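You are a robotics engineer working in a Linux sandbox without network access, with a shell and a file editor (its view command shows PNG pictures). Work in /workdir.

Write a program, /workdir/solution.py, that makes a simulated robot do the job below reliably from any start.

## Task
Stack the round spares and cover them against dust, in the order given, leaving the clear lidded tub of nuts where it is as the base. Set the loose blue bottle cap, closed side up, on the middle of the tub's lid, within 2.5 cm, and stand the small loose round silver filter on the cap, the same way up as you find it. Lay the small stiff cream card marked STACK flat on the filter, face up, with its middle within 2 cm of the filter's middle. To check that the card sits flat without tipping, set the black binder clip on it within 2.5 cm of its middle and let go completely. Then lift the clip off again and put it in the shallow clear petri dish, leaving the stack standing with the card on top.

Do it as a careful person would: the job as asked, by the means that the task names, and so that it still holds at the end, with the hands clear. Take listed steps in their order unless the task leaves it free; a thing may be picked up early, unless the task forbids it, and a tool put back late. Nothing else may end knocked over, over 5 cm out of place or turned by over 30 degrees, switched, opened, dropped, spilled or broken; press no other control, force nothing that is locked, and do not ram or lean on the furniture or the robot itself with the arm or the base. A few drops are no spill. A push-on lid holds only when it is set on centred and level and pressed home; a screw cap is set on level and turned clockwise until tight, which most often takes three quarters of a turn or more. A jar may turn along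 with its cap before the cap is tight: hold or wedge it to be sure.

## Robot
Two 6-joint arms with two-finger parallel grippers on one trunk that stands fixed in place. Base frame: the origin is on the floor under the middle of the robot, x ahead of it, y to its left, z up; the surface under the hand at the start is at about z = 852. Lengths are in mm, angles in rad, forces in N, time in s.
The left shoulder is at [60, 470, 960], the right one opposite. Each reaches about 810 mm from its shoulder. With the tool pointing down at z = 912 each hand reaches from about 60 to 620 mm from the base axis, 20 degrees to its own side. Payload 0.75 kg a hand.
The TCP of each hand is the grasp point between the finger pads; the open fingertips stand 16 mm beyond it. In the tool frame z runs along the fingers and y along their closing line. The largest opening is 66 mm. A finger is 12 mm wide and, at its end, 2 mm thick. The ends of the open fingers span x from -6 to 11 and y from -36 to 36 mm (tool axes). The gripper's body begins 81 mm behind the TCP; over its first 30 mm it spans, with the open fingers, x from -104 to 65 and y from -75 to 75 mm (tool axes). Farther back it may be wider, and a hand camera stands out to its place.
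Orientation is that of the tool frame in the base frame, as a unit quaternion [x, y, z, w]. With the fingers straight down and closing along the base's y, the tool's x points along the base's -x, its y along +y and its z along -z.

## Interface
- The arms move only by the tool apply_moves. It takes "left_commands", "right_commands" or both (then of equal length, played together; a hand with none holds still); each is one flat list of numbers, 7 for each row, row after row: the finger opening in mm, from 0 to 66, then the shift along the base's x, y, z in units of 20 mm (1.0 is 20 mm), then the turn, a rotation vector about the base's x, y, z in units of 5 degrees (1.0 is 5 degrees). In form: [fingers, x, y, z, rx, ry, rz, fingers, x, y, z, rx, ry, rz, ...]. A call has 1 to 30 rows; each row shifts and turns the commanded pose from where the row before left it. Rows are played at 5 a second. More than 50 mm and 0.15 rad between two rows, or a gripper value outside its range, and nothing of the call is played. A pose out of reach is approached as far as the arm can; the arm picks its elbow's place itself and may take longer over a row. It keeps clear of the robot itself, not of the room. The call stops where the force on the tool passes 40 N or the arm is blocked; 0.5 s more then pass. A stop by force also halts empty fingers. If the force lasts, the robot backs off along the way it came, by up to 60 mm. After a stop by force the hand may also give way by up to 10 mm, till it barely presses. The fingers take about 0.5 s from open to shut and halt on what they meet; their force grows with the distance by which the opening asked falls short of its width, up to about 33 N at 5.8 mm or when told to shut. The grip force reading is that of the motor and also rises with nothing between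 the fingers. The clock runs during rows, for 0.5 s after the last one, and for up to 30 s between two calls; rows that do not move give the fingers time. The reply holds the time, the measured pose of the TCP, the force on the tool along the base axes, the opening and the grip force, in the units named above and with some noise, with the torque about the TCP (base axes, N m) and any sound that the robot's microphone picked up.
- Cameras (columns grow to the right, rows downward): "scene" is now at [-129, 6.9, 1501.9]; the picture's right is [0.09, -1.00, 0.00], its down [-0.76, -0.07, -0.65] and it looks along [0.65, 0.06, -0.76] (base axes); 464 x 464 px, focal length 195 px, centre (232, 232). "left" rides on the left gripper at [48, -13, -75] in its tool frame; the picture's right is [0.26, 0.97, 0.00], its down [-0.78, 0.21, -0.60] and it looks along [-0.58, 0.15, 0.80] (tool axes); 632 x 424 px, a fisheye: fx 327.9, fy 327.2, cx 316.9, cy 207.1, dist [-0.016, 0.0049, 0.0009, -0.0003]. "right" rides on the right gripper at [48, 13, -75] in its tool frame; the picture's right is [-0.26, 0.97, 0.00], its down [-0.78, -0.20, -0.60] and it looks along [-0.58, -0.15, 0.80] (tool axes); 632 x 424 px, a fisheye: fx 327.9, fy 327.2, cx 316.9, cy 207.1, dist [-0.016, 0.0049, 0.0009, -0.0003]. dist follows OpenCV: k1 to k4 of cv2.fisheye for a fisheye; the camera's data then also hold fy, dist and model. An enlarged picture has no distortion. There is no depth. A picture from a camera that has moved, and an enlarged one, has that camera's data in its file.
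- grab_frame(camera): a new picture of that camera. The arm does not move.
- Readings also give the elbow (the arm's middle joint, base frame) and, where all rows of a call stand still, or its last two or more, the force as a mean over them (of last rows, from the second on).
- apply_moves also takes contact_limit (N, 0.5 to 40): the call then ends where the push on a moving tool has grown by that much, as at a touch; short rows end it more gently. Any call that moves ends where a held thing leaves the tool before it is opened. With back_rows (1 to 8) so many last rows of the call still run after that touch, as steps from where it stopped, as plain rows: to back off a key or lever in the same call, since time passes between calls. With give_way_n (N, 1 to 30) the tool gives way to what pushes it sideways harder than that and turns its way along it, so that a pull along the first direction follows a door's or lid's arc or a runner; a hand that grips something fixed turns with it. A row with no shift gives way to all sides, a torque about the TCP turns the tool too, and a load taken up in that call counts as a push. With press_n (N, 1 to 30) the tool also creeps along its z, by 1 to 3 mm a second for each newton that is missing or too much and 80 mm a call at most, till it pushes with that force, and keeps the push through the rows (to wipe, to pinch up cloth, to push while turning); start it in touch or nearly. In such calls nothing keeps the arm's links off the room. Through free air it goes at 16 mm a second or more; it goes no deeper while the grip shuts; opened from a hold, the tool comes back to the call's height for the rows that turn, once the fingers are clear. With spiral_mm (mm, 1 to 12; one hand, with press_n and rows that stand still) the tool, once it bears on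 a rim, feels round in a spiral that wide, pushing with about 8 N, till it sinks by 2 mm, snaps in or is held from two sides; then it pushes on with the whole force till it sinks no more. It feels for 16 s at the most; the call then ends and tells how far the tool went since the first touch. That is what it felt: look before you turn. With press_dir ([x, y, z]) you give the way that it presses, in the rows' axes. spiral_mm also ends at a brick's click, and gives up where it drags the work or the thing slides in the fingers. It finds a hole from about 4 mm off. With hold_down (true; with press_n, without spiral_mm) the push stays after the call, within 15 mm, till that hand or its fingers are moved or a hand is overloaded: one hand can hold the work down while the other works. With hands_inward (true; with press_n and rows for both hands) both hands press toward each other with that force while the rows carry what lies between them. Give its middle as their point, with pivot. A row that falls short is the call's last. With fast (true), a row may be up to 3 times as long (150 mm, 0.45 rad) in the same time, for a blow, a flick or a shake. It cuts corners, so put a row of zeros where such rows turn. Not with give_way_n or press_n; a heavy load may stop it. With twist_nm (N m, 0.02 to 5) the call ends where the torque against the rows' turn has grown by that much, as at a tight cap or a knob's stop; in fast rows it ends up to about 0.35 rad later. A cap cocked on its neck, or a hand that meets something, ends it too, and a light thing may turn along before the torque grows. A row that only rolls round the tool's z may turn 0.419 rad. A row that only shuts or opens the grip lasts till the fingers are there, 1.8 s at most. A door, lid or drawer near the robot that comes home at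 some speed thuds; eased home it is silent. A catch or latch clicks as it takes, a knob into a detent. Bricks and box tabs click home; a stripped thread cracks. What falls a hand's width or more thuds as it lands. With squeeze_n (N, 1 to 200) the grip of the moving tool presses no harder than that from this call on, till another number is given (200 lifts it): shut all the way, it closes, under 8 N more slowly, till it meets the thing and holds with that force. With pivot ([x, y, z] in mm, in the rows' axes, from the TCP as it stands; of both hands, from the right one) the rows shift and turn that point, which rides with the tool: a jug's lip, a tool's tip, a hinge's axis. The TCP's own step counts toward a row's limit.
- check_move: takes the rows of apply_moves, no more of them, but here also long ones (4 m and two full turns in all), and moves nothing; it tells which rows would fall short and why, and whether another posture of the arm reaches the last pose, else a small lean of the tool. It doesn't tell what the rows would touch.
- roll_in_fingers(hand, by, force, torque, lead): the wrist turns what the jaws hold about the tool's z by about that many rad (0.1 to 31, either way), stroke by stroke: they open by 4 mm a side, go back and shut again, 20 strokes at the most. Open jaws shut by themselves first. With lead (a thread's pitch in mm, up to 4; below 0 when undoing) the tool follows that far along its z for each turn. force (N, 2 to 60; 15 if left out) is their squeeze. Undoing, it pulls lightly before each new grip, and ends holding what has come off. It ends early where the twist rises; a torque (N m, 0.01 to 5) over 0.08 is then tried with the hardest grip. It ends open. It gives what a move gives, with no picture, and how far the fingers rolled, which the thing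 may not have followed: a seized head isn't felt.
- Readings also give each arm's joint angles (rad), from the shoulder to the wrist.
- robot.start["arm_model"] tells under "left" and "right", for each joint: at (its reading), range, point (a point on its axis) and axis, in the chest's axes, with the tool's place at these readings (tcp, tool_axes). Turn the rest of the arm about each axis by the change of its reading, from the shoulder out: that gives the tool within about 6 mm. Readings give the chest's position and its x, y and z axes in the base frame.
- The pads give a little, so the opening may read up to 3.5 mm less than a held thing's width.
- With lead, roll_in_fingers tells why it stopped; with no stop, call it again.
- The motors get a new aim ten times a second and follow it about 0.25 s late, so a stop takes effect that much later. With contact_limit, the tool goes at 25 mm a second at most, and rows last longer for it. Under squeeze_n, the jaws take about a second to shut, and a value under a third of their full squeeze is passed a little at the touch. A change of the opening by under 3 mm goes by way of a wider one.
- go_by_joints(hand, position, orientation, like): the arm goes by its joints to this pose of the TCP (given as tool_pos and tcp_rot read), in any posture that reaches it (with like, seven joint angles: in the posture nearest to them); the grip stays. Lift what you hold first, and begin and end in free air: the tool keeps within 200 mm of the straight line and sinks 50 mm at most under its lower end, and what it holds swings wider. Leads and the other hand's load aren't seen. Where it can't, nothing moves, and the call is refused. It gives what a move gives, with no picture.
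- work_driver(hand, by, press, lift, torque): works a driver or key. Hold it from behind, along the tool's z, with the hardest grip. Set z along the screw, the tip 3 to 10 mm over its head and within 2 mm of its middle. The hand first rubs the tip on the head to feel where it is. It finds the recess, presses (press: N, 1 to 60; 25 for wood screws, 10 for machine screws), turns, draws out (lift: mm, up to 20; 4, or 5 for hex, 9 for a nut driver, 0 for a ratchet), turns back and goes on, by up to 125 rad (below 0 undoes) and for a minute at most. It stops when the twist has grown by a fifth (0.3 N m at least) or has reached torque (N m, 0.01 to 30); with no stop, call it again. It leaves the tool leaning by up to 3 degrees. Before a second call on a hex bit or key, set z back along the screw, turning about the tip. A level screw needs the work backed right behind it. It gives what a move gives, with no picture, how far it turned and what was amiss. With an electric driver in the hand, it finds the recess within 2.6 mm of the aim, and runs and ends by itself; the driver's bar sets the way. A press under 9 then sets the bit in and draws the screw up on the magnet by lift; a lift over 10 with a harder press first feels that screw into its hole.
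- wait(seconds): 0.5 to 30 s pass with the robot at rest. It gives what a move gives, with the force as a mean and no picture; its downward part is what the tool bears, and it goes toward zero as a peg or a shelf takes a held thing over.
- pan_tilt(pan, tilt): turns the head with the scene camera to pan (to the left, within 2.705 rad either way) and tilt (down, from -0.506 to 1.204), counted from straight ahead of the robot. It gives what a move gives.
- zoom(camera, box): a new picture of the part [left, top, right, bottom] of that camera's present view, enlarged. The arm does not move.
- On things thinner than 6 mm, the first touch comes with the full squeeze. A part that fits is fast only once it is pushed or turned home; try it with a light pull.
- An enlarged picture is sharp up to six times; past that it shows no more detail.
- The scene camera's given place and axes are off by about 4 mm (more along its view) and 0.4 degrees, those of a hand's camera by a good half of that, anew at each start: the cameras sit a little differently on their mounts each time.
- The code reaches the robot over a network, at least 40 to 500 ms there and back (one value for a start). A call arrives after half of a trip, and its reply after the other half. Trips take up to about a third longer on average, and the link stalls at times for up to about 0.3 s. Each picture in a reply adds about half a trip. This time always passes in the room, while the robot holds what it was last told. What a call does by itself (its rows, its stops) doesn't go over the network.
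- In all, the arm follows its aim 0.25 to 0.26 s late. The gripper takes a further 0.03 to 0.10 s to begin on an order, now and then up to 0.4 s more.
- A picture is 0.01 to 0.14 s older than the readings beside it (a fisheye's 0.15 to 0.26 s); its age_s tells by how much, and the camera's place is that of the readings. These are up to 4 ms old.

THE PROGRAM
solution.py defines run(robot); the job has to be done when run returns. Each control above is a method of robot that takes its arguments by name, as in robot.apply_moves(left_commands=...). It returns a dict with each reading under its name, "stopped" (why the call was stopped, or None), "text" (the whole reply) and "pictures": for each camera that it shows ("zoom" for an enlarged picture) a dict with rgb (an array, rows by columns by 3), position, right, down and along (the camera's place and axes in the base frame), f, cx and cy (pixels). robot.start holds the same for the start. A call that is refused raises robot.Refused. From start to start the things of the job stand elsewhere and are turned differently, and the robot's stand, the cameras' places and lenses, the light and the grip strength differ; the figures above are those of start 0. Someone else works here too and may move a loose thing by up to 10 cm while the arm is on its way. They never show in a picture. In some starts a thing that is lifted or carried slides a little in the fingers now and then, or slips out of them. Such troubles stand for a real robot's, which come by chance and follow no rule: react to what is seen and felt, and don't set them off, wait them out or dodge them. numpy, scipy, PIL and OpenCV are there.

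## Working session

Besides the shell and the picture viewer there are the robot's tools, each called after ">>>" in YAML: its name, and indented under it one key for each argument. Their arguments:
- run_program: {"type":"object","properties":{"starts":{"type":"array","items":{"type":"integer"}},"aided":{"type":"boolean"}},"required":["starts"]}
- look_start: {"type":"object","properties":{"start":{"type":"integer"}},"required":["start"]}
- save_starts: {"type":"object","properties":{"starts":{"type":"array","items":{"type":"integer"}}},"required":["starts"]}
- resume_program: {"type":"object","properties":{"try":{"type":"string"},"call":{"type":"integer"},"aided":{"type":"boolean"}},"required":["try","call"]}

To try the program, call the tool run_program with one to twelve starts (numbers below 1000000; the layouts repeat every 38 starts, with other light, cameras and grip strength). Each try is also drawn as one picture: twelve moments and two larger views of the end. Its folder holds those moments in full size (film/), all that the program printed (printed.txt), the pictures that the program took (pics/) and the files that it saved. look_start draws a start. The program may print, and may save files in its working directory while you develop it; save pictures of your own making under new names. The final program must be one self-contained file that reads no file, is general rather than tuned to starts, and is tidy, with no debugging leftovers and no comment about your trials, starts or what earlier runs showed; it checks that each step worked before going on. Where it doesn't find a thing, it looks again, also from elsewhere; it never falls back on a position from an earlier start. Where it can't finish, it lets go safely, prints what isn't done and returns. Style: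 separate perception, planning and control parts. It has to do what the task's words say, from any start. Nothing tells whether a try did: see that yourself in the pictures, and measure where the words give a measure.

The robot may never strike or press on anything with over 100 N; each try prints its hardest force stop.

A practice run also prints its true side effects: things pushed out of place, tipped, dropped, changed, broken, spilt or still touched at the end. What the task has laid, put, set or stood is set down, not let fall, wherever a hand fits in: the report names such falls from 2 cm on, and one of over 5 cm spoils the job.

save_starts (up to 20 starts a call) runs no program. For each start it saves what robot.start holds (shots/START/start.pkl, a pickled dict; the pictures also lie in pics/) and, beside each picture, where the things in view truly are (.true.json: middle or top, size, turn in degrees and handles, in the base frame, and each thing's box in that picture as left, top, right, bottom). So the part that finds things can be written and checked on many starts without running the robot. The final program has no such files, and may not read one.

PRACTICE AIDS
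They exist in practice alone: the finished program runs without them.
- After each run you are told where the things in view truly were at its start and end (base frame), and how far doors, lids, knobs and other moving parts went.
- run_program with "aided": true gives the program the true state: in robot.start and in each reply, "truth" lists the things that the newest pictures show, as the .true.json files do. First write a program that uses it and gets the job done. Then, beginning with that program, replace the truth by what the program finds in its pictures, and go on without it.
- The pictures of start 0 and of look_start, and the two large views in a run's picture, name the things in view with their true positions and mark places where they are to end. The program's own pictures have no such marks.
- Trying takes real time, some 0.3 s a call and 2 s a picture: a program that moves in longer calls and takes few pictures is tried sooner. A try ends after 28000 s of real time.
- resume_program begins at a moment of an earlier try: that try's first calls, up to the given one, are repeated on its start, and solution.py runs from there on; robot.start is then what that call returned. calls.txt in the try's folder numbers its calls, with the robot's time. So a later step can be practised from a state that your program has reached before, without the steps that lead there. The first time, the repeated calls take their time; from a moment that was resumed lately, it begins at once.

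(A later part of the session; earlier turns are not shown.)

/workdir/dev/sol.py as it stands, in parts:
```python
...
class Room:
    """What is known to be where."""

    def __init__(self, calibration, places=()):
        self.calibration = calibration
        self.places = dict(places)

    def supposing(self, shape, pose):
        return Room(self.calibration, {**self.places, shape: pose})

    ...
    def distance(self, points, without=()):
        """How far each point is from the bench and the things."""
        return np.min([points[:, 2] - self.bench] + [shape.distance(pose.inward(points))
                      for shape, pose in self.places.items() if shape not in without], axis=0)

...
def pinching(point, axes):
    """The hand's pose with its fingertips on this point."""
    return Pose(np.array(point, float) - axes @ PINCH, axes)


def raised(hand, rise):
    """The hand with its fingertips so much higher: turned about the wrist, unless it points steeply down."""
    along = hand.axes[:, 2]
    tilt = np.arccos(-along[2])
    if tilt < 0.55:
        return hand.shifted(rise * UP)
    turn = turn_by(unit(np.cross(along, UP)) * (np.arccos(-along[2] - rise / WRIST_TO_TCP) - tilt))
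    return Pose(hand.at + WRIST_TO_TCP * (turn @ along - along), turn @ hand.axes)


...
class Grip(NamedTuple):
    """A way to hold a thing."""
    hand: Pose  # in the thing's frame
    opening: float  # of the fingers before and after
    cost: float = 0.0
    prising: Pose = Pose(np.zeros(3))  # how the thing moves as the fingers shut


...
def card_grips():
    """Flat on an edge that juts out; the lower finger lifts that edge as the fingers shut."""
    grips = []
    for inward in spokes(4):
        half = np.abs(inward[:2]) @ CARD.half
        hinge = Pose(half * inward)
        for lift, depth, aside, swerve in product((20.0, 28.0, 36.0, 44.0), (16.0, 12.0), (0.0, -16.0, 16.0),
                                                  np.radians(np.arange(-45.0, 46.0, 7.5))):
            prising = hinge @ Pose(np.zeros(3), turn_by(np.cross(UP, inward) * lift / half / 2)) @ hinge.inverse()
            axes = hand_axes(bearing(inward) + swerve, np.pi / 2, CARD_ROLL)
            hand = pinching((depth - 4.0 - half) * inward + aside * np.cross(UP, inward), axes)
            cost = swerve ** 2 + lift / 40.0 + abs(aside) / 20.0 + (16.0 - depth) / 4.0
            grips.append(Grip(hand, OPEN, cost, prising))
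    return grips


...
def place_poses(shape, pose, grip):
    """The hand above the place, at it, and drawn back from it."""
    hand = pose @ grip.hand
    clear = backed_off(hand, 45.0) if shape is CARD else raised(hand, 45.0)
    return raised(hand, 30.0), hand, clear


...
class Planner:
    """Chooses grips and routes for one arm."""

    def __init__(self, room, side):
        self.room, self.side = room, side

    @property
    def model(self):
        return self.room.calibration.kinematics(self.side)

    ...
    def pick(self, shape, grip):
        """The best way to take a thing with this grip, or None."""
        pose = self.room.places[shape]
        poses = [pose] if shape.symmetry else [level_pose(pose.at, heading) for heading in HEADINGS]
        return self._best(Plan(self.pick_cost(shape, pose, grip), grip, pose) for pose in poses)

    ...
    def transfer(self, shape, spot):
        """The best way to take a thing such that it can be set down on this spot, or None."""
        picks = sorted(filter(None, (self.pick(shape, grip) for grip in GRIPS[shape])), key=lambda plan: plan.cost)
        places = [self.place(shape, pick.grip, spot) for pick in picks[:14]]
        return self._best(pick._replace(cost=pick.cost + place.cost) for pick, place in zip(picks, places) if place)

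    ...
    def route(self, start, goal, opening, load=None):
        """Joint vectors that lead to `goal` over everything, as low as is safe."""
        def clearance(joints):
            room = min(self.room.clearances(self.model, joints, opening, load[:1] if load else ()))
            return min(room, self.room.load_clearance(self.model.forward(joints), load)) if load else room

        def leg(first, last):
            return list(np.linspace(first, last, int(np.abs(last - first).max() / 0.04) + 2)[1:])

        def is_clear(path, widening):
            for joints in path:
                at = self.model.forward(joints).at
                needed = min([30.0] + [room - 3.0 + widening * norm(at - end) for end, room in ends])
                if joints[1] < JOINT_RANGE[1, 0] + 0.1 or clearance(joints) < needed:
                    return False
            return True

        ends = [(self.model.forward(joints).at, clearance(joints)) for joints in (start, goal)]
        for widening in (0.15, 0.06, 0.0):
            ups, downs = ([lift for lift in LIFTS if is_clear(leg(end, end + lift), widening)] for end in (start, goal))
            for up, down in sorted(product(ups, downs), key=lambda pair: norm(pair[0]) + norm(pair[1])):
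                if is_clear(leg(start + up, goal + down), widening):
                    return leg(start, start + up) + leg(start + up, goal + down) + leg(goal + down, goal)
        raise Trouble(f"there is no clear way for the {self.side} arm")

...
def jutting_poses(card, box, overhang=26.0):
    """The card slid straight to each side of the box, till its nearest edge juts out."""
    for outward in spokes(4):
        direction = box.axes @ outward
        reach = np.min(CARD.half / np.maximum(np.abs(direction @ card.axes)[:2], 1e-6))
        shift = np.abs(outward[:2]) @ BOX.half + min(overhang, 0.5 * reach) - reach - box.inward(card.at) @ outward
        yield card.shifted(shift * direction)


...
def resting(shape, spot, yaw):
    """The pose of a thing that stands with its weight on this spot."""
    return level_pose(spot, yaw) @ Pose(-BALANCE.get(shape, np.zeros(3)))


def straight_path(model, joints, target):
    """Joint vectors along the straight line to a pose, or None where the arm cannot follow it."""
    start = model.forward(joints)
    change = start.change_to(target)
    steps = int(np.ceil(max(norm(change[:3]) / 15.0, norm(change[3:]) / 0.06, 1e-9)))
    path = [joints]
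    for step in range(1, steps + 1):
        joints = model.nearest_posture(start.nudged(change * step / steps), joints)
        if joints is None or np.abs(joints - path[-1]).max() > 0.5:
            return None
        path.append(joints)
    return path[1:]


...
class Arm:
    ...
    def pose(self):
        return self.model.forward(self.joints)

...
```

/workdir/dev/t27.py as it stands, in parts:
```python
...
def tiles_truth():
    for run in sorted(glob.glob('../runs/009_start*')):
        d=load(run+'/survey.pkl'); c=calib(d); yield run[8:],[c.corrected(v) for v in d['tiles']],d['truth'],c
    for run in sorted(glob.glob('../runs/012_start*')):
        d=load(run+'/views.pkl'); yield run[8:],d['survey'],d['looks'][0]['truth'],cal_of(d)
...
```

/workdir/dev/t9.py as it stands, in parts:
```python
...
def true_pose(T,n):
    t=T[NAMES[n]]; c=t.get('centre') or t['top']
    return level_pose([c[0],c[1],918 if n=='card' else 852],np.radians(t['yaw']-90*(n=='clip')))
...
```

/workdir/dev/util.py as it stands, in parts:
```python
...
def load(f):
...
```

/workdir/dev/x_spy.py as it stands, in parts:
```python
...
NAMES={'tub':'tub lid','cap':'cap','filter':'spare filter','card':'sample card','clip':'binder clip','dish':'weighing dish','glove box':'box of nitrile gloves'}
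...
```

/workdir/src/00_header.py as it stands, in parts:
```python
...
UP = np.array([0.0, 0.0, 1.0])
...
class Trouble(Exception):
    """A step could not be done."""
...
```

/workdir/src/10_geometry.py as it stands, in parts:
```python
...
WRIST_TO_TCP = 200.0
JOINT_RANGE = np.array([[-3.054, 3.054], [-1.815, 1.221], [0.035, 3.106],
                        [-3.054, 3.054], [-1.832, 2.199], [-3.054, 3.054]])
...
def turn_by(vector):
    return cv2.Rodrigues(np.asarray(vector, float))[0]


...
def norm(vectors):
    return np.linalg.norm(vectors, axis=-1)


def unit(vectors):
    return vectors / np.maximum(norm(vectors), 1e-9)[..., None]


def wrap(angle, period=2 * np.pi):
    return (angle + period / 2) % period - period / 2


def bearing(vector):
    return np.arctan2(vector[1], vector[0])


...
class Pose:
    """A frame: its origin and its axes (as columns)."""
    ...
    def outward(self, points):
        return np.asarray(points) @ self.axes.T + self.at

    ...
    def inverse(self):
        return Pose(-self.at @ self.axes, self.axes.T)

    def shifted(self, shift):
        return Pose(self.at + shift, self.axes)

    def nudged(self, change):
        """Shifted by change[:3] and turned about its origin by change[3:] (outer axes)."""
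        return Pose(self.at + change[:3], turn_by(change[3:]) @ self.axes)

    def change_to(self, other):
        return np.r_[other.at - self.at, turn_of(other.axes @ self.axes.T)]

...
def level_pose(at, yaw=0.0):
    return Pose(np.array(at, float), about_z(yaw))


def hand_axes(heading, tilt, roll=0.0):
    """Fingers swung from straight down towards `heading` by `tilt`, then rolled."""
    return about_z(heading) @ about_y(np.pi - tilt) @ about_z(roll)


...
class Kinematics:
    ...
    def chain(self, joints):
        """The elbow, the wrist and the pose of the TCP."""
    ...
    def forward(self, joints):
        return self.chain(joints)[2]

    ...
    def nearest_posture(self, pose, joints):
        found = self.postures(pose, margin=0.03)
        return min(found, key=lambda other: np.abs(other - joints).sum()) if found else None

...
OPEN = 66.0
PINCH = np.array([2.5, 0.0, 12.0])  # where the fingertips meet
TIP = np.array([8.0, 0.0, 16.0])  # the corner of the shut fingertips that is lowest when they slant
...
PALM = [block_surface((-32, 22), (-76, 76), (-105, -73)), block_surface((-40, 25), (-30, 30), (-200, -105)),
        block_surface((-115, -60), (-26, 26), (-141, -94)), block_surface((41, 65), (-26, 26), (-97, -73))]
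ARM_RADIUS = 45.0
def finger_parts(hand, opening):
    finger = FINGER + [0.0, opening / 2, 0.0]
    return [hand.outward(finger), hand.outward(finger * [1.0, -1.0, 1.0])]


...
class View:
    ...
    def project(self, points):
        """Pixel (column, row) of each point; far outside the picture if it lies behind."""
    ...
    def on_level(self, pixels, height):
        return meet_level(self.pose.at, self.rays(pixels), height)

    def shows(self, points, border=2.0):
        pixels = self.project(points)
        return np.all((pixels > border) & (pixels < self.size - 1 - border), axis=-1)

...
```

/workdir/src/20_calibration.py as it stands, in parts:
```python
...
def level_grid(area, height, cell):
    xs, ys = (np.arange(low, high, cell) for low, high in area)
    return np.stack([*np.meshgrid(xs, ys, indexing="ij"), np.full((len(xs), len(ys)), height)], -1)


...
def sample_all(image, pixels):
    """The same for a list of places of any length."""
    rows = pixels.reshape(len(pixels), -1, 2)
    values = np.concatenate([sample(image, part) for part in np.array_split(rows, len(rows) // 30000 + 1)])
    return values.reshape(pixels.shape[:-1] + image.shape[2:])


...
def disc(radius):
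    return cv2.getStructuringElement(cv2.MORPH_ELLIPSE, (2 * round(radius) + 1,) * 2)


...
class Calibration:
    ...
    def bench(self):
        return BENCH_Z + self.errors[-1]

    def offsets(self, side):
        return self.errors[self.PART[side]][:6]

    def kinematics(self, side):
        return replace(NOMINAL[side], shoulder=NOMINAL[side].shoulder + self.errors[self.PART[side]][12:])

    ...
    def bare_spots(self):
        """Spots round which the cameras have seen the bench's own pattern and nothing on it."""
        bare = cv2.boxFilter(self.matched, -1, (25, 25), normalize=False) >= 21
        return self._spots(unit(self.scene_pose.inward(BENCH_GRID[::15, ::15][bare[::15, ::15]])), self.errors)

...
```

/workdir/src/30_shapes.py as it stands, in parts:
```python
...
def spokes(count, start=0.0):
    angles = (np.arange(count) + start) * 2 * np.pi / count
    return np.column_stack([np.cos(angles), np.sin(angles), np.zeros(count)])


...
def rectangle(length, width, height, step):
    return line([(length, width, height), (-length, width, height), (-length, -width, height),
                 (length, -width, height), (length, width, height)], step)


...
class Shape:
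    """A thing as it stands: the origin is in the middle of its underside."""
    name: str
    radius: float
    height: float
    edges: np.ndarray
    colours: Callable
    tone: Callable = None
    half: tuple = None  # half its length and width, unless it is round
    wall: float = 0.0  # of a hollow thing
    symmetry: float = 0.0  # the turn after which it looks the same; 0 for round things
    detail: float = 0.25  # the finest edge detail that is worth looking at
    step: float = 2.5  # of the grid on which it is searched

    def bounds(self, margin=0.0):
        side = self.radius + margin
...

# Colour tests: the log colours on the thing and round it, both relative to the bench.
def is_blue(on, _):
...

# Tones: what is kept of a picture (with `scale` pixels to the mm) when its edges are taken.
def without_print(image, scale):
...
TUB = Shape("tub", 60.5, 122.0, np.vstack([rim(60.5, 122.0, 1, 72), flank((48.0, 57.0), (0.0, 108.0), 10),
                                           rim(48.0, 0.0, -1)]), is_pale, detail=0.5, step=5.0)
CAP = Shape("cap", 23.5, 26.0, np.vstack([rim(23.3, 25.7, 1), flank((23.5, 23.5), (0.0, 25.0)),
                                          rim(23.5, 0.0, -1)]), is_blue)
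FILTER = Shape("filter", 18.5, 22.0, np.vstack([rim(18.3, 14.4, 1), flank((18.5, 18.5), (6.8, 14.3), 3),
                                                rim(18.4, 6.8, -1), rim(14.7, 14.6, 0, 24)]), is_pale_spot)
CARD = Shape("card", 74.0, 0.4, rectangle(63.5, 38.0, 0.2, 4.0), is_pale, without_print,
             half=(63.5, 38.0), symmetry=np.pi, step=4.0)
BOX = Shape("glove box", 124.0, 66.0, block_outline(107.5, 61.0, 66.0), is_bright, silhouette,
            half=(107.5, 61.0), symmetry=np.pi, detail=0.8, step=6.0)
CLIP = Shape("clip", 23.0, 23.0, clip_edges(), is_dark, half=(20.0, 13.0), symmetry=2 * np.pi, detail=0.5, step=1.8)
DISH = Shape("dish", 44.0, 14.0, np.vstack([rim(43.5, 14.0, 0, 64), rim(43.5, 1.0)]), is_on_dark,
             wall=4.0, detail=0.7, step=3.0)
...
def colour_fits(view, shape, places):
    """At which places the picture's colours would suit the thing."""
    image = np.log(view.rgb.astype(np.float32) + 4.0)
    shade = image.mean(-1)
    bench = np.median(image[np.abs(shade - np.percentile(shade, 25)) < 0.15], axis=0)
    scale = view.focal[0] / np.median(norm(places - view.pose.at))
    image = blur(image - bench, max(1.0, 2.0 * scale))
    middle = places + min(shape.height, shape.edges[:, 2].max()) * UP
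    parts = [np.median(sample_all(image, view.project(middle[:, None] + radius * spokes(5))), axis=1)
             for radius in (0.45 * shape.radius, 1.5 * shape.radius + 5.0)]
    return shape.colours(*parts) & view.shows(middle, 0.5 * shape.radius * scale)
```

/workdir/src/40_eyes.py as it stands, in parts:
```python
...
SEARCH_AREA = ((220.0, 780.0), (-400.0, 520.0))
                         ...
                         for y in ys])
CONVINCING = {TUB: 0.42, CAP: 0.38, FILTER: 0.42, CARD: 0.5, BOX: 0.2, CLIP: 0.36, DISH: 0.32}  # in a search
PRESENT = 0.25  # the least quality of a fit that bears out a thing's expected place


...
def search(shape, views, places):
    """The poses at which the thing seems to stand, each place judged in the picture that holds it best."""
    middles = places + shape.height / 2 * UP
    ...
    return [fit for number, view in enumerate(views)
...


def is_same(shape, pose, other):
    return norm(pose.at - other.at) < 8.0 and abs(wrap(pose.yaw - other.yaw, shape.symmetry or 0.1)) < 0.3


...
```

View /workdir/view/a.png

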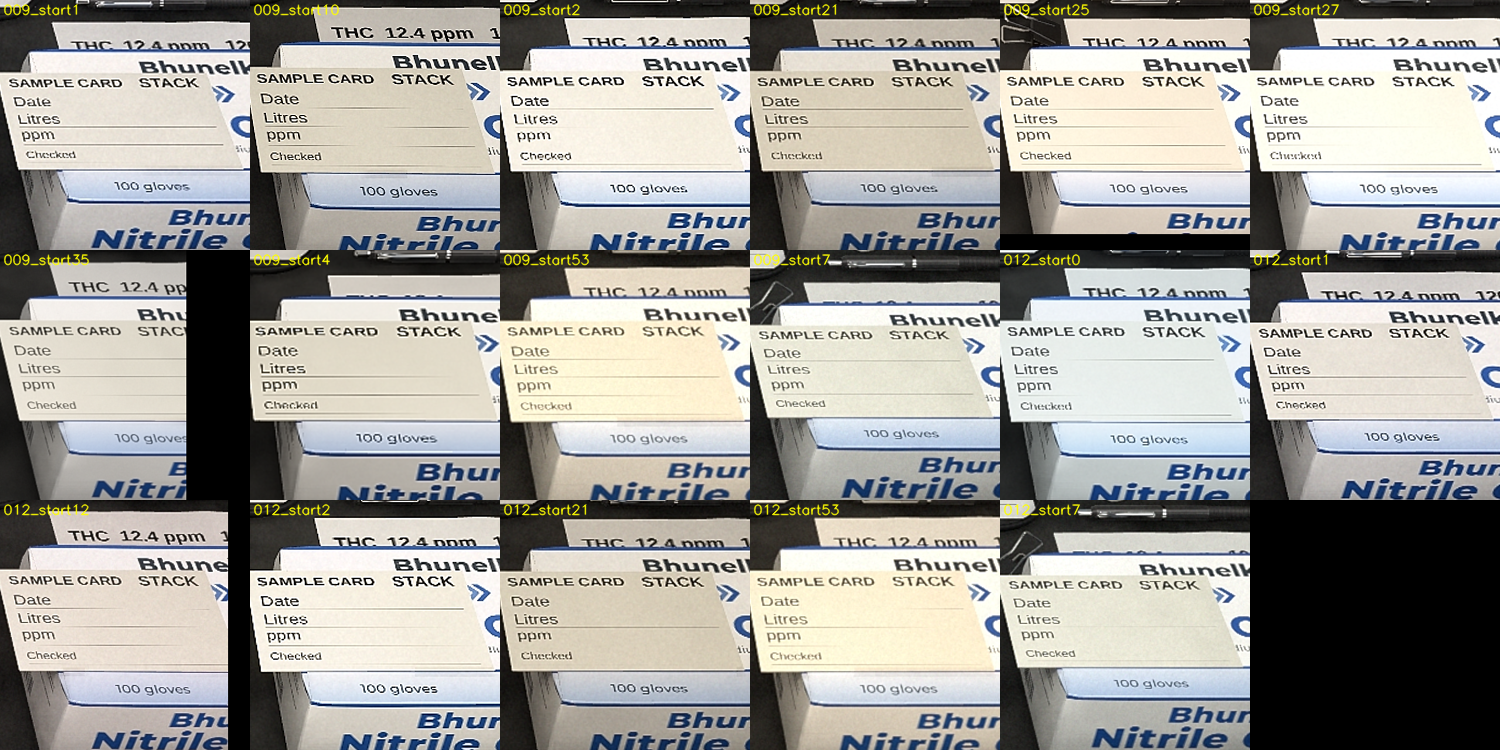

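```bash
cd /workdir && cat build.py && python3 - <<'E'
import re
def sub(path, old, new, count=1):
    s=open(path).read(); assert old in s, (path, old[:60]); open(path,'w').write(s.replace(old,new,count))
P='src/30_shapes.py'
s=open(P).read()
a=s.index('# Colour tests'); b=s.index('# Tones:')
s=s[:a]+'''# Colour tests: rings of log colours on the thing and round it, both relative to the bench.
def typical(ring):
    return np.median(ring, axis=-2)


def shade_of(ring):
    return typical(ring).mean(-1)


def is_blue(on, _):
    red, green, blue = typical(on).T
    return (blue - green > 0.2) & (green > red)


def is_bright(on, _):
    return shade_of(on) > 0.45


def is_pale(on, around):
    return is_bright(on, around) & (np.ptp(typical(on), axis=-1) < 0.4)


def is_plain_pale(on, around):
    return is_pale(on, around) & (np.ptp(on[..., 2] - on[..., 0], axis=-1) < 0.2)


def is_pale_spot(on, around):
    return is_pale(on, around) & (shade_of(on) - shade_of(around) > 0.35)


def is_dark(on, _):
    return (shade_of(on) < 0.9) & (np.ptp(typical(on), axis=-1) < 0.3)


def is_on_dark(on, around):
    return is_dark(on, around) & (shade_of(around) < 0.8)


'''+s[b:]
s=s.replace('rectangle(63.5, 38.0, 0.2, 4.0), is_pale, without_print','rectangle(63.5, 38.0, 0.2, 4.0), is_plain_pale, without_print')
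s=s.replace('''    parts = [np.median(sample_all(image, view.project(middle[:, None] + radius * spokes(5))), axis=1)
             for radius in (0.45 * shape.radius, 1.5 * shape.radius + 5.0)]
    return shape.colours(*parts) & view.shows(middle, 0.5 * shape.radius * scale)
''','''    rings = [sample_all(image, view.project(middle[:, None] + radius * spokes(count)))
             for radius, count in ((0.42 * shape.radius, 11), (1.5 * shape.radius + 5.0, 5))]
    return shape.colours(*rings) & view.shows(middle, 0.5 * shape.radius * scale)
''')
s=s.replace('''    edges: np.ndarray
    colours: Callable
''','''    edges: np.ndarray = None
    colours: Callable = None
''')
open(P,'w').write(s)

sub('src/40_eyes.py','''def is_same(''','''def find_toolbox(view, bench):
    """A block that holds the toolbox, by its yellow lid, and the block's pose; None if none is in view."""
    red, green, blue = view.rgb.astype(float).transpose(2, 0, 1)
    yellow = ((red > 2.0 * blue + 25.0) & (green > 1.5 * blue + 10.0) & (red > green)).astype(np.uint8)
    count, labels, sizes, _ = cv2.connectedComponentsWithStats(cv2.morphologyEx(yellow, cv2.MORPH_OPEN, disc(2)))
    if count < 2 or sizes[1:, cv2.CC_STAT_AREA].max() < 400:
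        return None
    lid = view.on_level(np.argwhere(labels == 1 + sizes[1:, cv2.CC_STAT_AREA].argmax())[:, ::-1], bench + LID_RIM)
    low, high = lid.min(0)[:2], lid.max(0)[:2]
    return (Shape("toolbox", norm(high - low) / 2, TOOLBOX_HEIGHT, half=tuple((high - low) / 2)),
            level_pose(np.r_[(low + high) / 2, bench]))


def is_same(''')
sub('src/40_eyes.py','''PRESENT = 0.25  # the least quality of a fit that bears out a thing's expected place
''','''PRESENT = 0.32  # the least quality of a fit from close by that bears out a thing's expected place
LID_RIM, TOOLBOX_HEIGHT = 133.0, 185.0
''')
E
python3 build.py dev/x_spy.py dev/x4.py; cd dev; cat > t28.py <<'E'
from t27 import *
SH['glove box']=BOX; NAMES['glove box']='box of nitrile gloves'
data=list(tiles_truth())
for n in sys.argv[1].split(','):
    s=SH[n]; tq=[]; fq=[]; t0=time.time()
    for run,tiles,T,c in data:
        off=0
        try: tp=true_pose(T,n)
        except KeyError: continue
        if s is BOX:
            G=level_grid([(v-120,v+120) for v in true_pose(T,'card').at[:2]],c.bench,s.step).reshape(-1,3)
        else: G=level_grid(SEARCH_AREA,c.bench+66*(s is CARD),s.step).reshape(-1,3)
        F=search(s,tiles,G)
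        ok=lambda f:norm(f.pose.at-tp.at)<14 and (not s.symmetry or abs(wrap(f.pose.yaw-tp.yaw,s.symmetry))<.3)
        tq.append(max([f.quality for f in F if ok(f)],default=0)); fq.append(max([f.quality for f in F if not ok(f)],default=0))
    print(n,'%.1fs'%((time.time()-t0)/len(data)),'\n true ',np.array(tq),'\n false',np.array(fq))
print([r[0][:3]+'/'+r[0][9:] for r in data])
E
python3 t28.py tub,cap,filter,card,dish,clip
```

```text
import glob,sys
parts=[open(f).read().strip('\n') for f in sorted(glob.glob('/workdir/src/*.py'))]
lib='\n\n\n'.join(parts)+'\n'
open('/workdir/dev/sol.py','w').write(lib)
tail=''.join('\n\n'+open(f).read() for f in sys.argv[1:])
open('/workdir/solution.py','w').write(lib+tail)
compile(lib+tail,'solution.py','exec')
tub 0.4s 
 true  [0.66 0.64 0.7  0.68 0.68 0.63 0.68 0.7  0.63 0.68 0.66 0.67 0.72 0.67 0.75 0.69 0.67 0.64 0.66 0.68] 
 false [0.19 0.2  0.18 0.3  0.18 0.22 0.2  0.23 0.17 0.32 0.19 0.24 0.18 0.19 0.2  0.18 0.18 0.18 0.23 0.24]
cap 0.4s 
 true  [0.83 0.8  0.83 0.82 0.42 0.85 0.82 0.86 0.8  0.85 0.78 0.83 0.84 0.83 0.78 0.81 0.82 0.8  0.79 0.83] 
 false [0.29 0.28 0.29 0.28 0.21 0.3  0.31 0.3  0.26 0.3  0.26 0.29 0.28 0.29 0.29 0.28 0.27 0.27 0.25 0.28]
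filter 0.7s 
 true  [0.74 0.8  0.76 0.75 0.81 0.79 0.77 0.78 0.76 0.82 0.79 0.81 0.77 0.75 0.76 0.77 0.75 0.77 0.77 0.81] 
 false [0.29 0.32 0.3  0.28 0.24 0.29 0.37 0.27 0.27 0.27 0.28 0.26 0.3  0.3  0.35 0.29 0.28 0.27 0.27 0.28]
card 1.8s 
 true  [0.66 0.65 0.69 0.68 0.7  0.69 0.72 0.62 0.7  0.7  0.69 0.65 0.62 0.67 0.6  0.69 0.64 0.7  0.7  0.64] 
 false [0.45 0.47 0.42 0.47 0.45 0.48 0.51 0.45 0.44 0.44 0.47 0.42 0.45 0.46 0.46 0.43 0.47 0.44 0.47 0.44]
dish 0.8s 
 true  [0.46 0.52 0.46 0.46 0.53 0.56 0.54 0.48 0.46 0.49 0.36 0.54 0.54 0.49 0.49 0.48 0.45 0.44 0.38 0.54] 
 false [0.25 0.21 0.24 0.23 0.22 0.25 0.23 0.25 0.24 0.32 0.18 0.28 0.23 0.21 0.2  0.23 0.22 0.22 0.19 0.26]
clip 5.1s 
 true  [0.46 0.49 0.59 0.4  0.43 0.42 0.61 0.43 0.41 0.51 0.   0.44 0.64 0.45 0.44 0.61 0.4  0.4  0.   0.43] 
 false [0.31 0.44 0.33 0.34 0.33 0.3  0.37 0.35 0.29 0.32 0.29 0.31 0.33 0.34 0.31 0.32 0.31 0.31 0.31 0.32]
['009/1', '009/10', '009/2', '009/21', '009/25', '009/27', '009/35', '009/4', '009/53', '009/6', '009/7', '009/9', '012/0', '012/1', '012/12', '012/2', '012/21', '012/53', '012/7', '012/9']
```

```bash
cd /workdir && python3 - <<'E'
def sub(path, old, new, count=1):
    s=open(path).read(); assert old in s, (path, old[:60]); open(path,'w').write(s.replace(old,new,count))
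sub('src/40_eyes.py','{TUB: 0.42, CAP: 0.38, FILTER: 0.42, CARD: 0.5, BOX: 0.2, CLIP: 0.36, DISH: 0.32}  # in a search',
    '{TUB: 0.45, CAP: 0.38, FILTER: 0.45, CARD: 0.53, BOX: 0.26, CLIP: 0.38, DISH: 0.34}')
E
cat > src/50_planning.py <<'E'
# ======================================================================================
# Planning
# ======================================================================================

STAND_OFF = 55.0  # how far behind its grip the hand stops for a look
RISE = 14.0  # the last part of the way down, which the wrist does alone
AMPLE = 30.0  # clearance beyond which more is worth nothing
DEAR = 6.0  # the cost of a plan beyond which the thing is first brought to a better place
TILTS = np.radians([5.0, 15.0, 25.0, 35.0, 42.0, 47.0, 51.0, 54.0, 57.0])
HEADINGS = np.radians(np.arange(-180.0, 180.0, 7.5))
LIFTS = np.array([[0.0, -lift, lift * fold, 0.0, 0.0, 0.0]
                  for lift in (0.1, 0.2, 0.3, 0.45, 0.6) for fold in (0.0, 0.6)])
BALANCE = {CLIP: np.array([-4.0, 0.0, 0.0])}  # the point of the underside that the weight rests on


class Room:
    """What is known to be where."""

    def __init__(self, calibration, places=()):
        self.calibration = calibration
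        self.places = dict(places)

    def supposing(self, shape, pose):
        return Room(self.calibration, {**self.places, shape: pose})

    @property
    def bench(self):
        return self.calibration.bench

    def top_of(self, shape):
        """The middle of the surface on which another thing can rest."""
        return self.places[shape].at + (shape.wall or shape.height) * UP

    def support_of(self, pose):
        """The thing on which something in this pose rests; None for the bench."""
        for shape, place in self.places.items():
            if (abs(self.top_of(shape)[2] - pose.at[2]) < 4.5 and place.at[2] < pose.at[2] - 0.2
                    and norm((pose.at - place.at)[:2]) < shape.radius):
                return shape
        return None

    def free_spots(self, shape):
        """Bare spots of the bench with room for this thing and the fingers."""
        spots = self.calibration.bare_spots()
        others = [other.distance(pose.inward(spots)) for other, pose in self.places.items() if other is not shape]
        return spots[np.min(others, axis=0) > shape.radius + 25.0]

    def distance(self, points, without=None):
        """How far each point is from the bench and the things."""
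        things = [shape.distance(pose.inward(points)) for shape, pose in self.places.items() if shape is not without]
        return np.min([points[:, 2] - self.bench, *things], axis=0)

    def clearances(self, model, joints, opening, without=None):
        """The room that is left round the fingers, whose tips may touch down, and round the rest of the arm."""
        elbow, wrist, hand = model.chain(joints)
        fingers = self.distance(np.vstack(finger_parts(hand.shifted(4.0 * UP), opening)), without)
        palm = self.distance(hand.outward(np.vstack(PALM)))
        forearm = self.distance(np.linspace(wrist, elbow, 8)) - ARM_RADIUS
        return fingers.min(), min(palm.min(), forearm.min())


class Grip(NamedTuple):
    """A way to hold a thing."""
    hand: Pose  # in the thing's frame
    opening: float  # of the fingers before they shut
    cost: float = 0.0
    yielding: Pose = Pose(np.zeros(3))  # how the thing moves as the fingers shut


class Plan(NamedTuple):
    cost: float
    grip: Grip
    pose: Pose  # of the thing


class Load(NamedTuple):
    """A thing in the fingers."""
    shape: Shape
    grip: Grip
    origin: Pose  # where it was taken


def pinching(point, axes):
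    """The hand's pose with its fingertips on this point."""
    return Pose(np.array(point, float) - axes @ PINCH, axes)


def turning(centre, turn):
    return Pose(centre) @ Pose(np.zeros(3), turn_by(turn)) @ Pose(-centre)


def tilt_cost(tilt):
    return min(12.0 * (tilt - np.radians(42.0)) ** 2, 1.2)


def round_grips(height, opening):
    return [Grip(pinching((0.0, 0.0, height), hand_axes(0.0, tilt)), opening, tilt_cost(tilt)) for tilt in TILTS]


def clip_grips():
    """Across the body near its spine, with the tips right down; a clip that lies askew is turned square."""
    grips = []
    for (heading, x), tilt, swerve in product(((0.0, -4.0), (np.pi, -5.0)), TILTS, (0.0, -0.17, 0.17, -0.35, 0.35)):
        axes = hand_axes(heading, tilt)
        point = np.array([x, 0.0, 0.5 + (axes @ (PINCH - TIP))[2]])
        grips.append(Grip(pinching(point, axes), 40.0, tilt_cost(tilt) + 7.0 * abs(swerve), turning(point, swerve * UP)))
    return grips


def card_grips():
    """Flat on an edge that juts out; the lower finger lifts that edge as the fingers shut."""
    grips = []
    for inward, lift, aside, swerve in product(spokes(4), (20.0, 28.0, 36.0, 44.0), (0.0, -16.0, 16.0),
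                                               np.radians(np.arange(-45.0, 46.0, 7.5))):
        half, sideways = np.abs(inward[:2]) @ CARD.half, np.cross(UP, inward)
        axes = hand_axes(bearing(inward) + swerve, np.pi / 2, np.pi / 2)
        grips.append(Grip(pinching((11.0 - half) * inward + aside * sideways, axes), OPEN,
                          swerve ** 2 + lift / 40.0 + abs(aside) / 20.0, turning(half * inward, sideways * lift / half / 2)))
    return grips


GRIPS = {CAP: round_grips(15.0, OPEN), FILTER: round_grips(10.5, 58.0), CARD: card_grips(), CLIP: clip_grips()}


def raised(hand, rise):
    """The hand with its fingertips so much higher: turned about the wrist, unless it points steeply down."""
    along = hand.axes[:, 2]
    tilt = np.arccos(-along[2])
    if tilt < 0.55:
        return hand.shifted(rise * UP)
    turn = turn_by(unit(np.cross(along, UP)) * (np.arccos(-along[2] - rise / WRIST_TO_TCP) - tilt))
    return Pose(hand.at + WRIST_TO_TCP * (turn @ along - along), turn @ hand.axes)


def backed_off(hand, distance):
    return hand.shifted(-distance * hand.axes[:, 2])


def pick_poses(shape, pose, grip):
    """The hand at its first look, just before it is there, and there."""
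    hand = pose @ grip.yielding @ grip.hand
    if shape is CARD:
        ready = raised(hand, -10.0)
        return backed_off(ready, 35.0), ready, hand
    ready = raised(hand, RISE)
    return backed_off(ready, STAND_OFF), ready, hand


def place_poses(shape, pose, grip):
    """The hand above the place, at it, and drawn back from it."""
    hand = pose @ grip.hand
    return raised(hand, 30.0), hand, backed_off(hand, 45.0) if shape is CARD else raised(hand, 45.0)


def release_opening(shape, grip):
    return 24.0 if shape is CARD else grip.opening


def balance_point(shape):
    return BALANCE.get(shape, np.zeros(3))


def resting(shape, spot, yaw):
    """The pose of a thing that stands with its weight on this spot."""
    return level_pose(spot, yaw) @ Pose(-balance_point(shape))


def extent(shape, pose, direction, start=np.zeros(3)):
    """How far it is in this direction from `start` (in an oblong thing's frame) to the thing's edge."""
    direction = (direction @ pose.axes)[:2]
    return np.min((shape.half - np.sign(direction) * start[:2]) / np.maximum(np.abs(direction), 1e-6))


def jutting_poses(card, box, overhang=26.0):
    """The card slid straight to each side of the box, till its nearest edge juts out."""
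    for direction in spokes(4) @ box.axes.T:
        reach = extent(CARD, card, direction)
        yield card.shifted((extent(BOX, box, direction, box.inward(card.at)) + min(overhang, 0.55 * reach) - reach)
                           * direction)


def card_stroke(card, box, goal):
    """Start and end of a fingertip's stroke that draws the card towards `goal`.

    The card lags behind the finger, so the stroke is as long as it may be if the card were to keep up."""
    direction, middle = unit(goal.at - card.at), box.inward(card.at)
    reach = extent(CARD, card, direction) - 14.0
    behind = min(reach, extent(BOX, box, -direction, middle) - 12.0)
    start = card.at + CARD.height * UP - behind * direction
    return start, start + min(extent(BOX, box, direction, middle) - 12.0, 1.15 * (behind + reach)) * direction


def joint_margin(motors):
    return np.min(np.ptp(JOINT_RANGE, axis=1) / 2 - np.abs(motors - JOINT_RANGE.mean(1)))


def straight_path(model, joints, target):
    """Joint vectors along the straight line to a pose, or None where the arm cannot follow it."""
    start = model.forward(joints)
    change = start.change_to(target)
    steps = int(np.ceil(max(norm(change[:3]) / 15.0, norm(change[3:]) / 0.06, 1e-9)))
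    path = [joints]
    for step in range(1, steps + 1):
        joints = model.nearest_posture(start.nudged(change * step / steps), joints)
        if joints is None or np.abs(joints - path[-1]).max() > 0.5:
            return None
        path.append(joints)
    return path[1:]


def cheapest(plans):
    return min((plan for plan in plans if np.isfinite(plan.cost)), key=lambda plan: plan.cost, default=None)


def cost_of(plan):
    return plan.cost if plan else np.inf


class Planner:
    """Chooses grips and routes for one arm."""

    def __init__(self, room, side):
        self.room, self.side = room, side

    @property
    def model(self):
        return self.room.calibration.kinematics(self.side)

    def posture(self, hand):
        """The joints for this pose, short of their stops, a stretched elbow and a straight wrist; else None."""
        for joints in self.model.postures(hand, -0.1):
            motors = joints - self.room.calibration.offsets(self.side)
            if motors[2] > 0.38 and motors[4] > 0.15 and joint_margin(motors) > 0.07:
                return joints
        return None

    def pick(self, shape, grip):
        """The best way to take a thing with this grip, or None."""
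        pose = self.room.places[shape]
        poses = [pose] if shape.symmetry else [level_pose(pose.at, heading) for heading in HEADINGS]
        return cheapest(Plan(self._pick_cost(shape, pose, grip), grip, pose) for pose in poses)

    def place(self, shape, grip, spot):
        """The best way to set a thing down with its weight on this spot, or None."""
        poses = [resting(shape, spot, heading) for heading in HEADINGS]
        return cheapest(Plan(self._place_cost(shape, pose, grip), grip, pose) for pose in poses)

    def transfer(self, shape, spot):
        """The best way to take a thing such that it can be set down on this spot, or None."""
        return cheapest(pick._replace(cost=pick.cost + cost_of(self.place(shape, pick.grip, spot)))
                        for pick in self._picks(shape)[:20])

    def relay(self, shape, taker, goal):
        """How to bring a thing to a bare spot from which `taker` can carry it to `goal`, or None."""
        picks, plans = self._picks(shape)[:4], []
        square = [grip for grip in GRIPS[shape] if np.allclose(grip.yielding.axes, np.eye(3))]
        onward = [plan for plan in (taker.place(shape, grip, goal) for grip in square) if plan]
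        spots = self.room.free_spots(shape)
        spots = spots[np.argsort(norm(spots - self.room.places[shape].at))] if picks and onward else []
        for spot, swerve, flip in product(spots, (-0.5, 0.0, 0.5), (0.0, np.pi)):
            pose = level_pose(spot, bearing(spot - taker.model.shoulder) + swerve + flip)
            plan = cheapest(Plan(pick.cost + self._place_cost(shape, pose, pick.grip), pick.grip, pose) for pick in picks)
            if plan:
                cost = min(taker._pick_cost(shape, pose, other.grip) + other.cost for other in onward)
                if cost < cheapest(onward).cost + 3.5:
                    plans.append(plan._replace(cost=plan.cost + 2.0 * cost))
            if len(plans) == 12:
                break
        return cheapest(plans)

    def stroke(self, start, end):
        """The best pose of the shut fingers to press on the card at `start` and slide to `end`, or None."""
        def cost(hand):
            return self._cost([raised(hand, rise).shifted(shift) for rise in (30.0, 0.0) for shift in (0.0, end - start)],
                              0.0, CARD)

        hands = [Pose(start - axes @ TIP, axes) for axes in starmap(hand_axes, product(HEADINGS, TILTS[3:7]))]
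        return cheapest(Plan(cost(hand), None, hand) for hand in hands)

    def route(self, start, goal, opening, load=None):
        """Joint vectors that lead to `goal` over everything, as low as is safe."""
        def clearance(joints):
            rooms = self.room.clearances(self.model, joints, opening)
            if load:
                pose = self.model.forward(joints) @ load.grip.hand.inverse()
                rooms += (self.room.distance(pose.outward(load.shape.edges[:, :3])).min(),)
            return min(rooms)

        def leg(first, last):
            return list(np.linspace(first, last, int(np.abs(last - first).max() / 0.04) + 2)[1:])

        def is_clear(path, widening):
            for joints in path:
                at = self.model.forward(joints).at
                needed = min([AMPLE] + [room - 3.0 + widening * norm(at - end) for end, room in ends])
                if joints[1] < JOINT_RANGE[1, 0] + 0.1 or clearance(joints) < needed:
                    return False
            return True

        ends = [(self.model.forward(joints).at, clearance(joints)) for joints in (start, goal)]
        for widening in (0.15, 0.06, 0.0):
            ups, downs = ([lift for lift in LIFTS if is_clear(leg(end, end + lift), widening)] for end in (start, goal))
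            for up, down in sorted(product(ups, downs), key=lambda pair: norm(pair[0]) + norm(pair[1])):
                if is_clear(leg(start + up, goal + down), widening):
                    return leg(start, start + up) + leg(start + up, goal + down) + leg(goal + down, goal)
        raise Trouble(f"there is no clear way for the {self.side} arm")

    def _picks(self, shape):
        return sorted(filter(None, (self.pick(shape, grip) for grip in GRIPS[shape])), key=cost_of)

    def _pick_cost(self, shape, pose, grip):
        return grip.cost + self._cost(pick_poses(shape, pose, grip), grip.opening, shape)

    def _place_cost(self, shape, pose, grip):
        return self._cost(place_poses(shape, pose, grip), release_opening(shape, grip), shape)

    def _cost(self, hands, opening, shape):
        """How awkward and how tight it is to go through these poses; it rises steeply towards the limits."""
        postures = []
        for hand in hands:
            postures.append(self.posture(hand))
            if postures[-1] is None or np.abs(postures[-1] - postures[0]).max() > 1.2:
                return np.inf
        fingers, arm = np.min([self.room.clearances(self.model, joints, opening, shape) for joints in postures], axis=0)
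        if fingers < 1.0 or arm < 5.0:
            return np.inf
        return (max(map(self._awkwardness, postures)) + 3.0 / fingers
                + 4.0 * (1.0 - min(arm, AMPLE) / AMPLE) ** 2 + 0.4 * max(0.0, 10.0 - arm))

    def _awkwardness(self, joints):
        hand, motors = self.model.forward(joints), joints - self.room.calibration.offsets(self.side)
        aside = np.cross(unit((hand.at - self.model.shoulder) * [1.0, 1.0, 0.0]), hand.axes[:, 2])[2]
        shortfalls = np.array([0.85 - motors[2], 0.5 - motors[2], 0.6 - motors[4], 0.25 - motors[4],
                               np.abs(motors[[3, 5]]).max() - 2.2, 0.15 - joint_margin(motors)])
        return 2.0 * aside ** 2 + np.maximum(shortfalls, 0.0) @ [3.0, 20.0, 3.0, 20.0, 1.0, 20.0]
E
cat dev/t14.py
```

```text
from t9 import *
import json
def truths(n):
    T={}
    for f in glob.glob('/workdir/shots/%d/pics/*.true.json'%n):
        t=json.load(open(f))
        for x in (t if isinstance(t,list) else t.get('things',t)): T[x['name']]=x
    return T
def room_of(n):
    T=truths(n); cal=Calibration({}); r=Room(cal)
    if n==7: T['binder clip']={'centre':[581,-223,858],'yaw':0}
    for k,s in SH.items(): r.places[s]=true_pose(T,k)
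    r.places[BOX]=r.places[CARD].shifted(np.array([0,-65,-66.]))
    return r
def desc(P,shape,plan,poses):
    if plan is None: return 'NONE'
    h=poses(shape,plan.pose,plan.grip)[2 if poses is pick_poses else 1]; a=h.axes[:,2]
    return 'c%.1f t%d off%d'%(plan.cost,round(np.degrees(np.arccos(-a[2]))),np.degrees(wrap(bearing(a)-bearing(h.at-P.model.shoulder))))
if __name__=='__main__':
  for n in [int(a) for a in sys.argv[1:]] or sorted(int(d) for d in os.listdir('/workdir/shots')):
    r=room_of(n); P=Planner(r,'left'); out=[]; t0=time.time()
    tub=r.places[TUB].at; spot=tub+122*UP; d=(P.model.shoulder-tub)*[1,1,0]; spot=spot+unit(d)*np.clip(norm(d)-690,0,14)
    for s in (CAP,FILTER,CARD,CLIP):
        plan=P.transfer(s,spot)
        pl=plan and P.place(s,plan.grip,spot)
        out.append('%s[%s | %s]'%(s.name,desc(P,s,plan,pick_poses),desc(P,s,pl,place_poses)))
        r.places[s]=pl.pose if pl else level_pose(spot); spot=spot+s.height*UP
    print(n,'%.0fs'%(time.time()-t0),*out)
```

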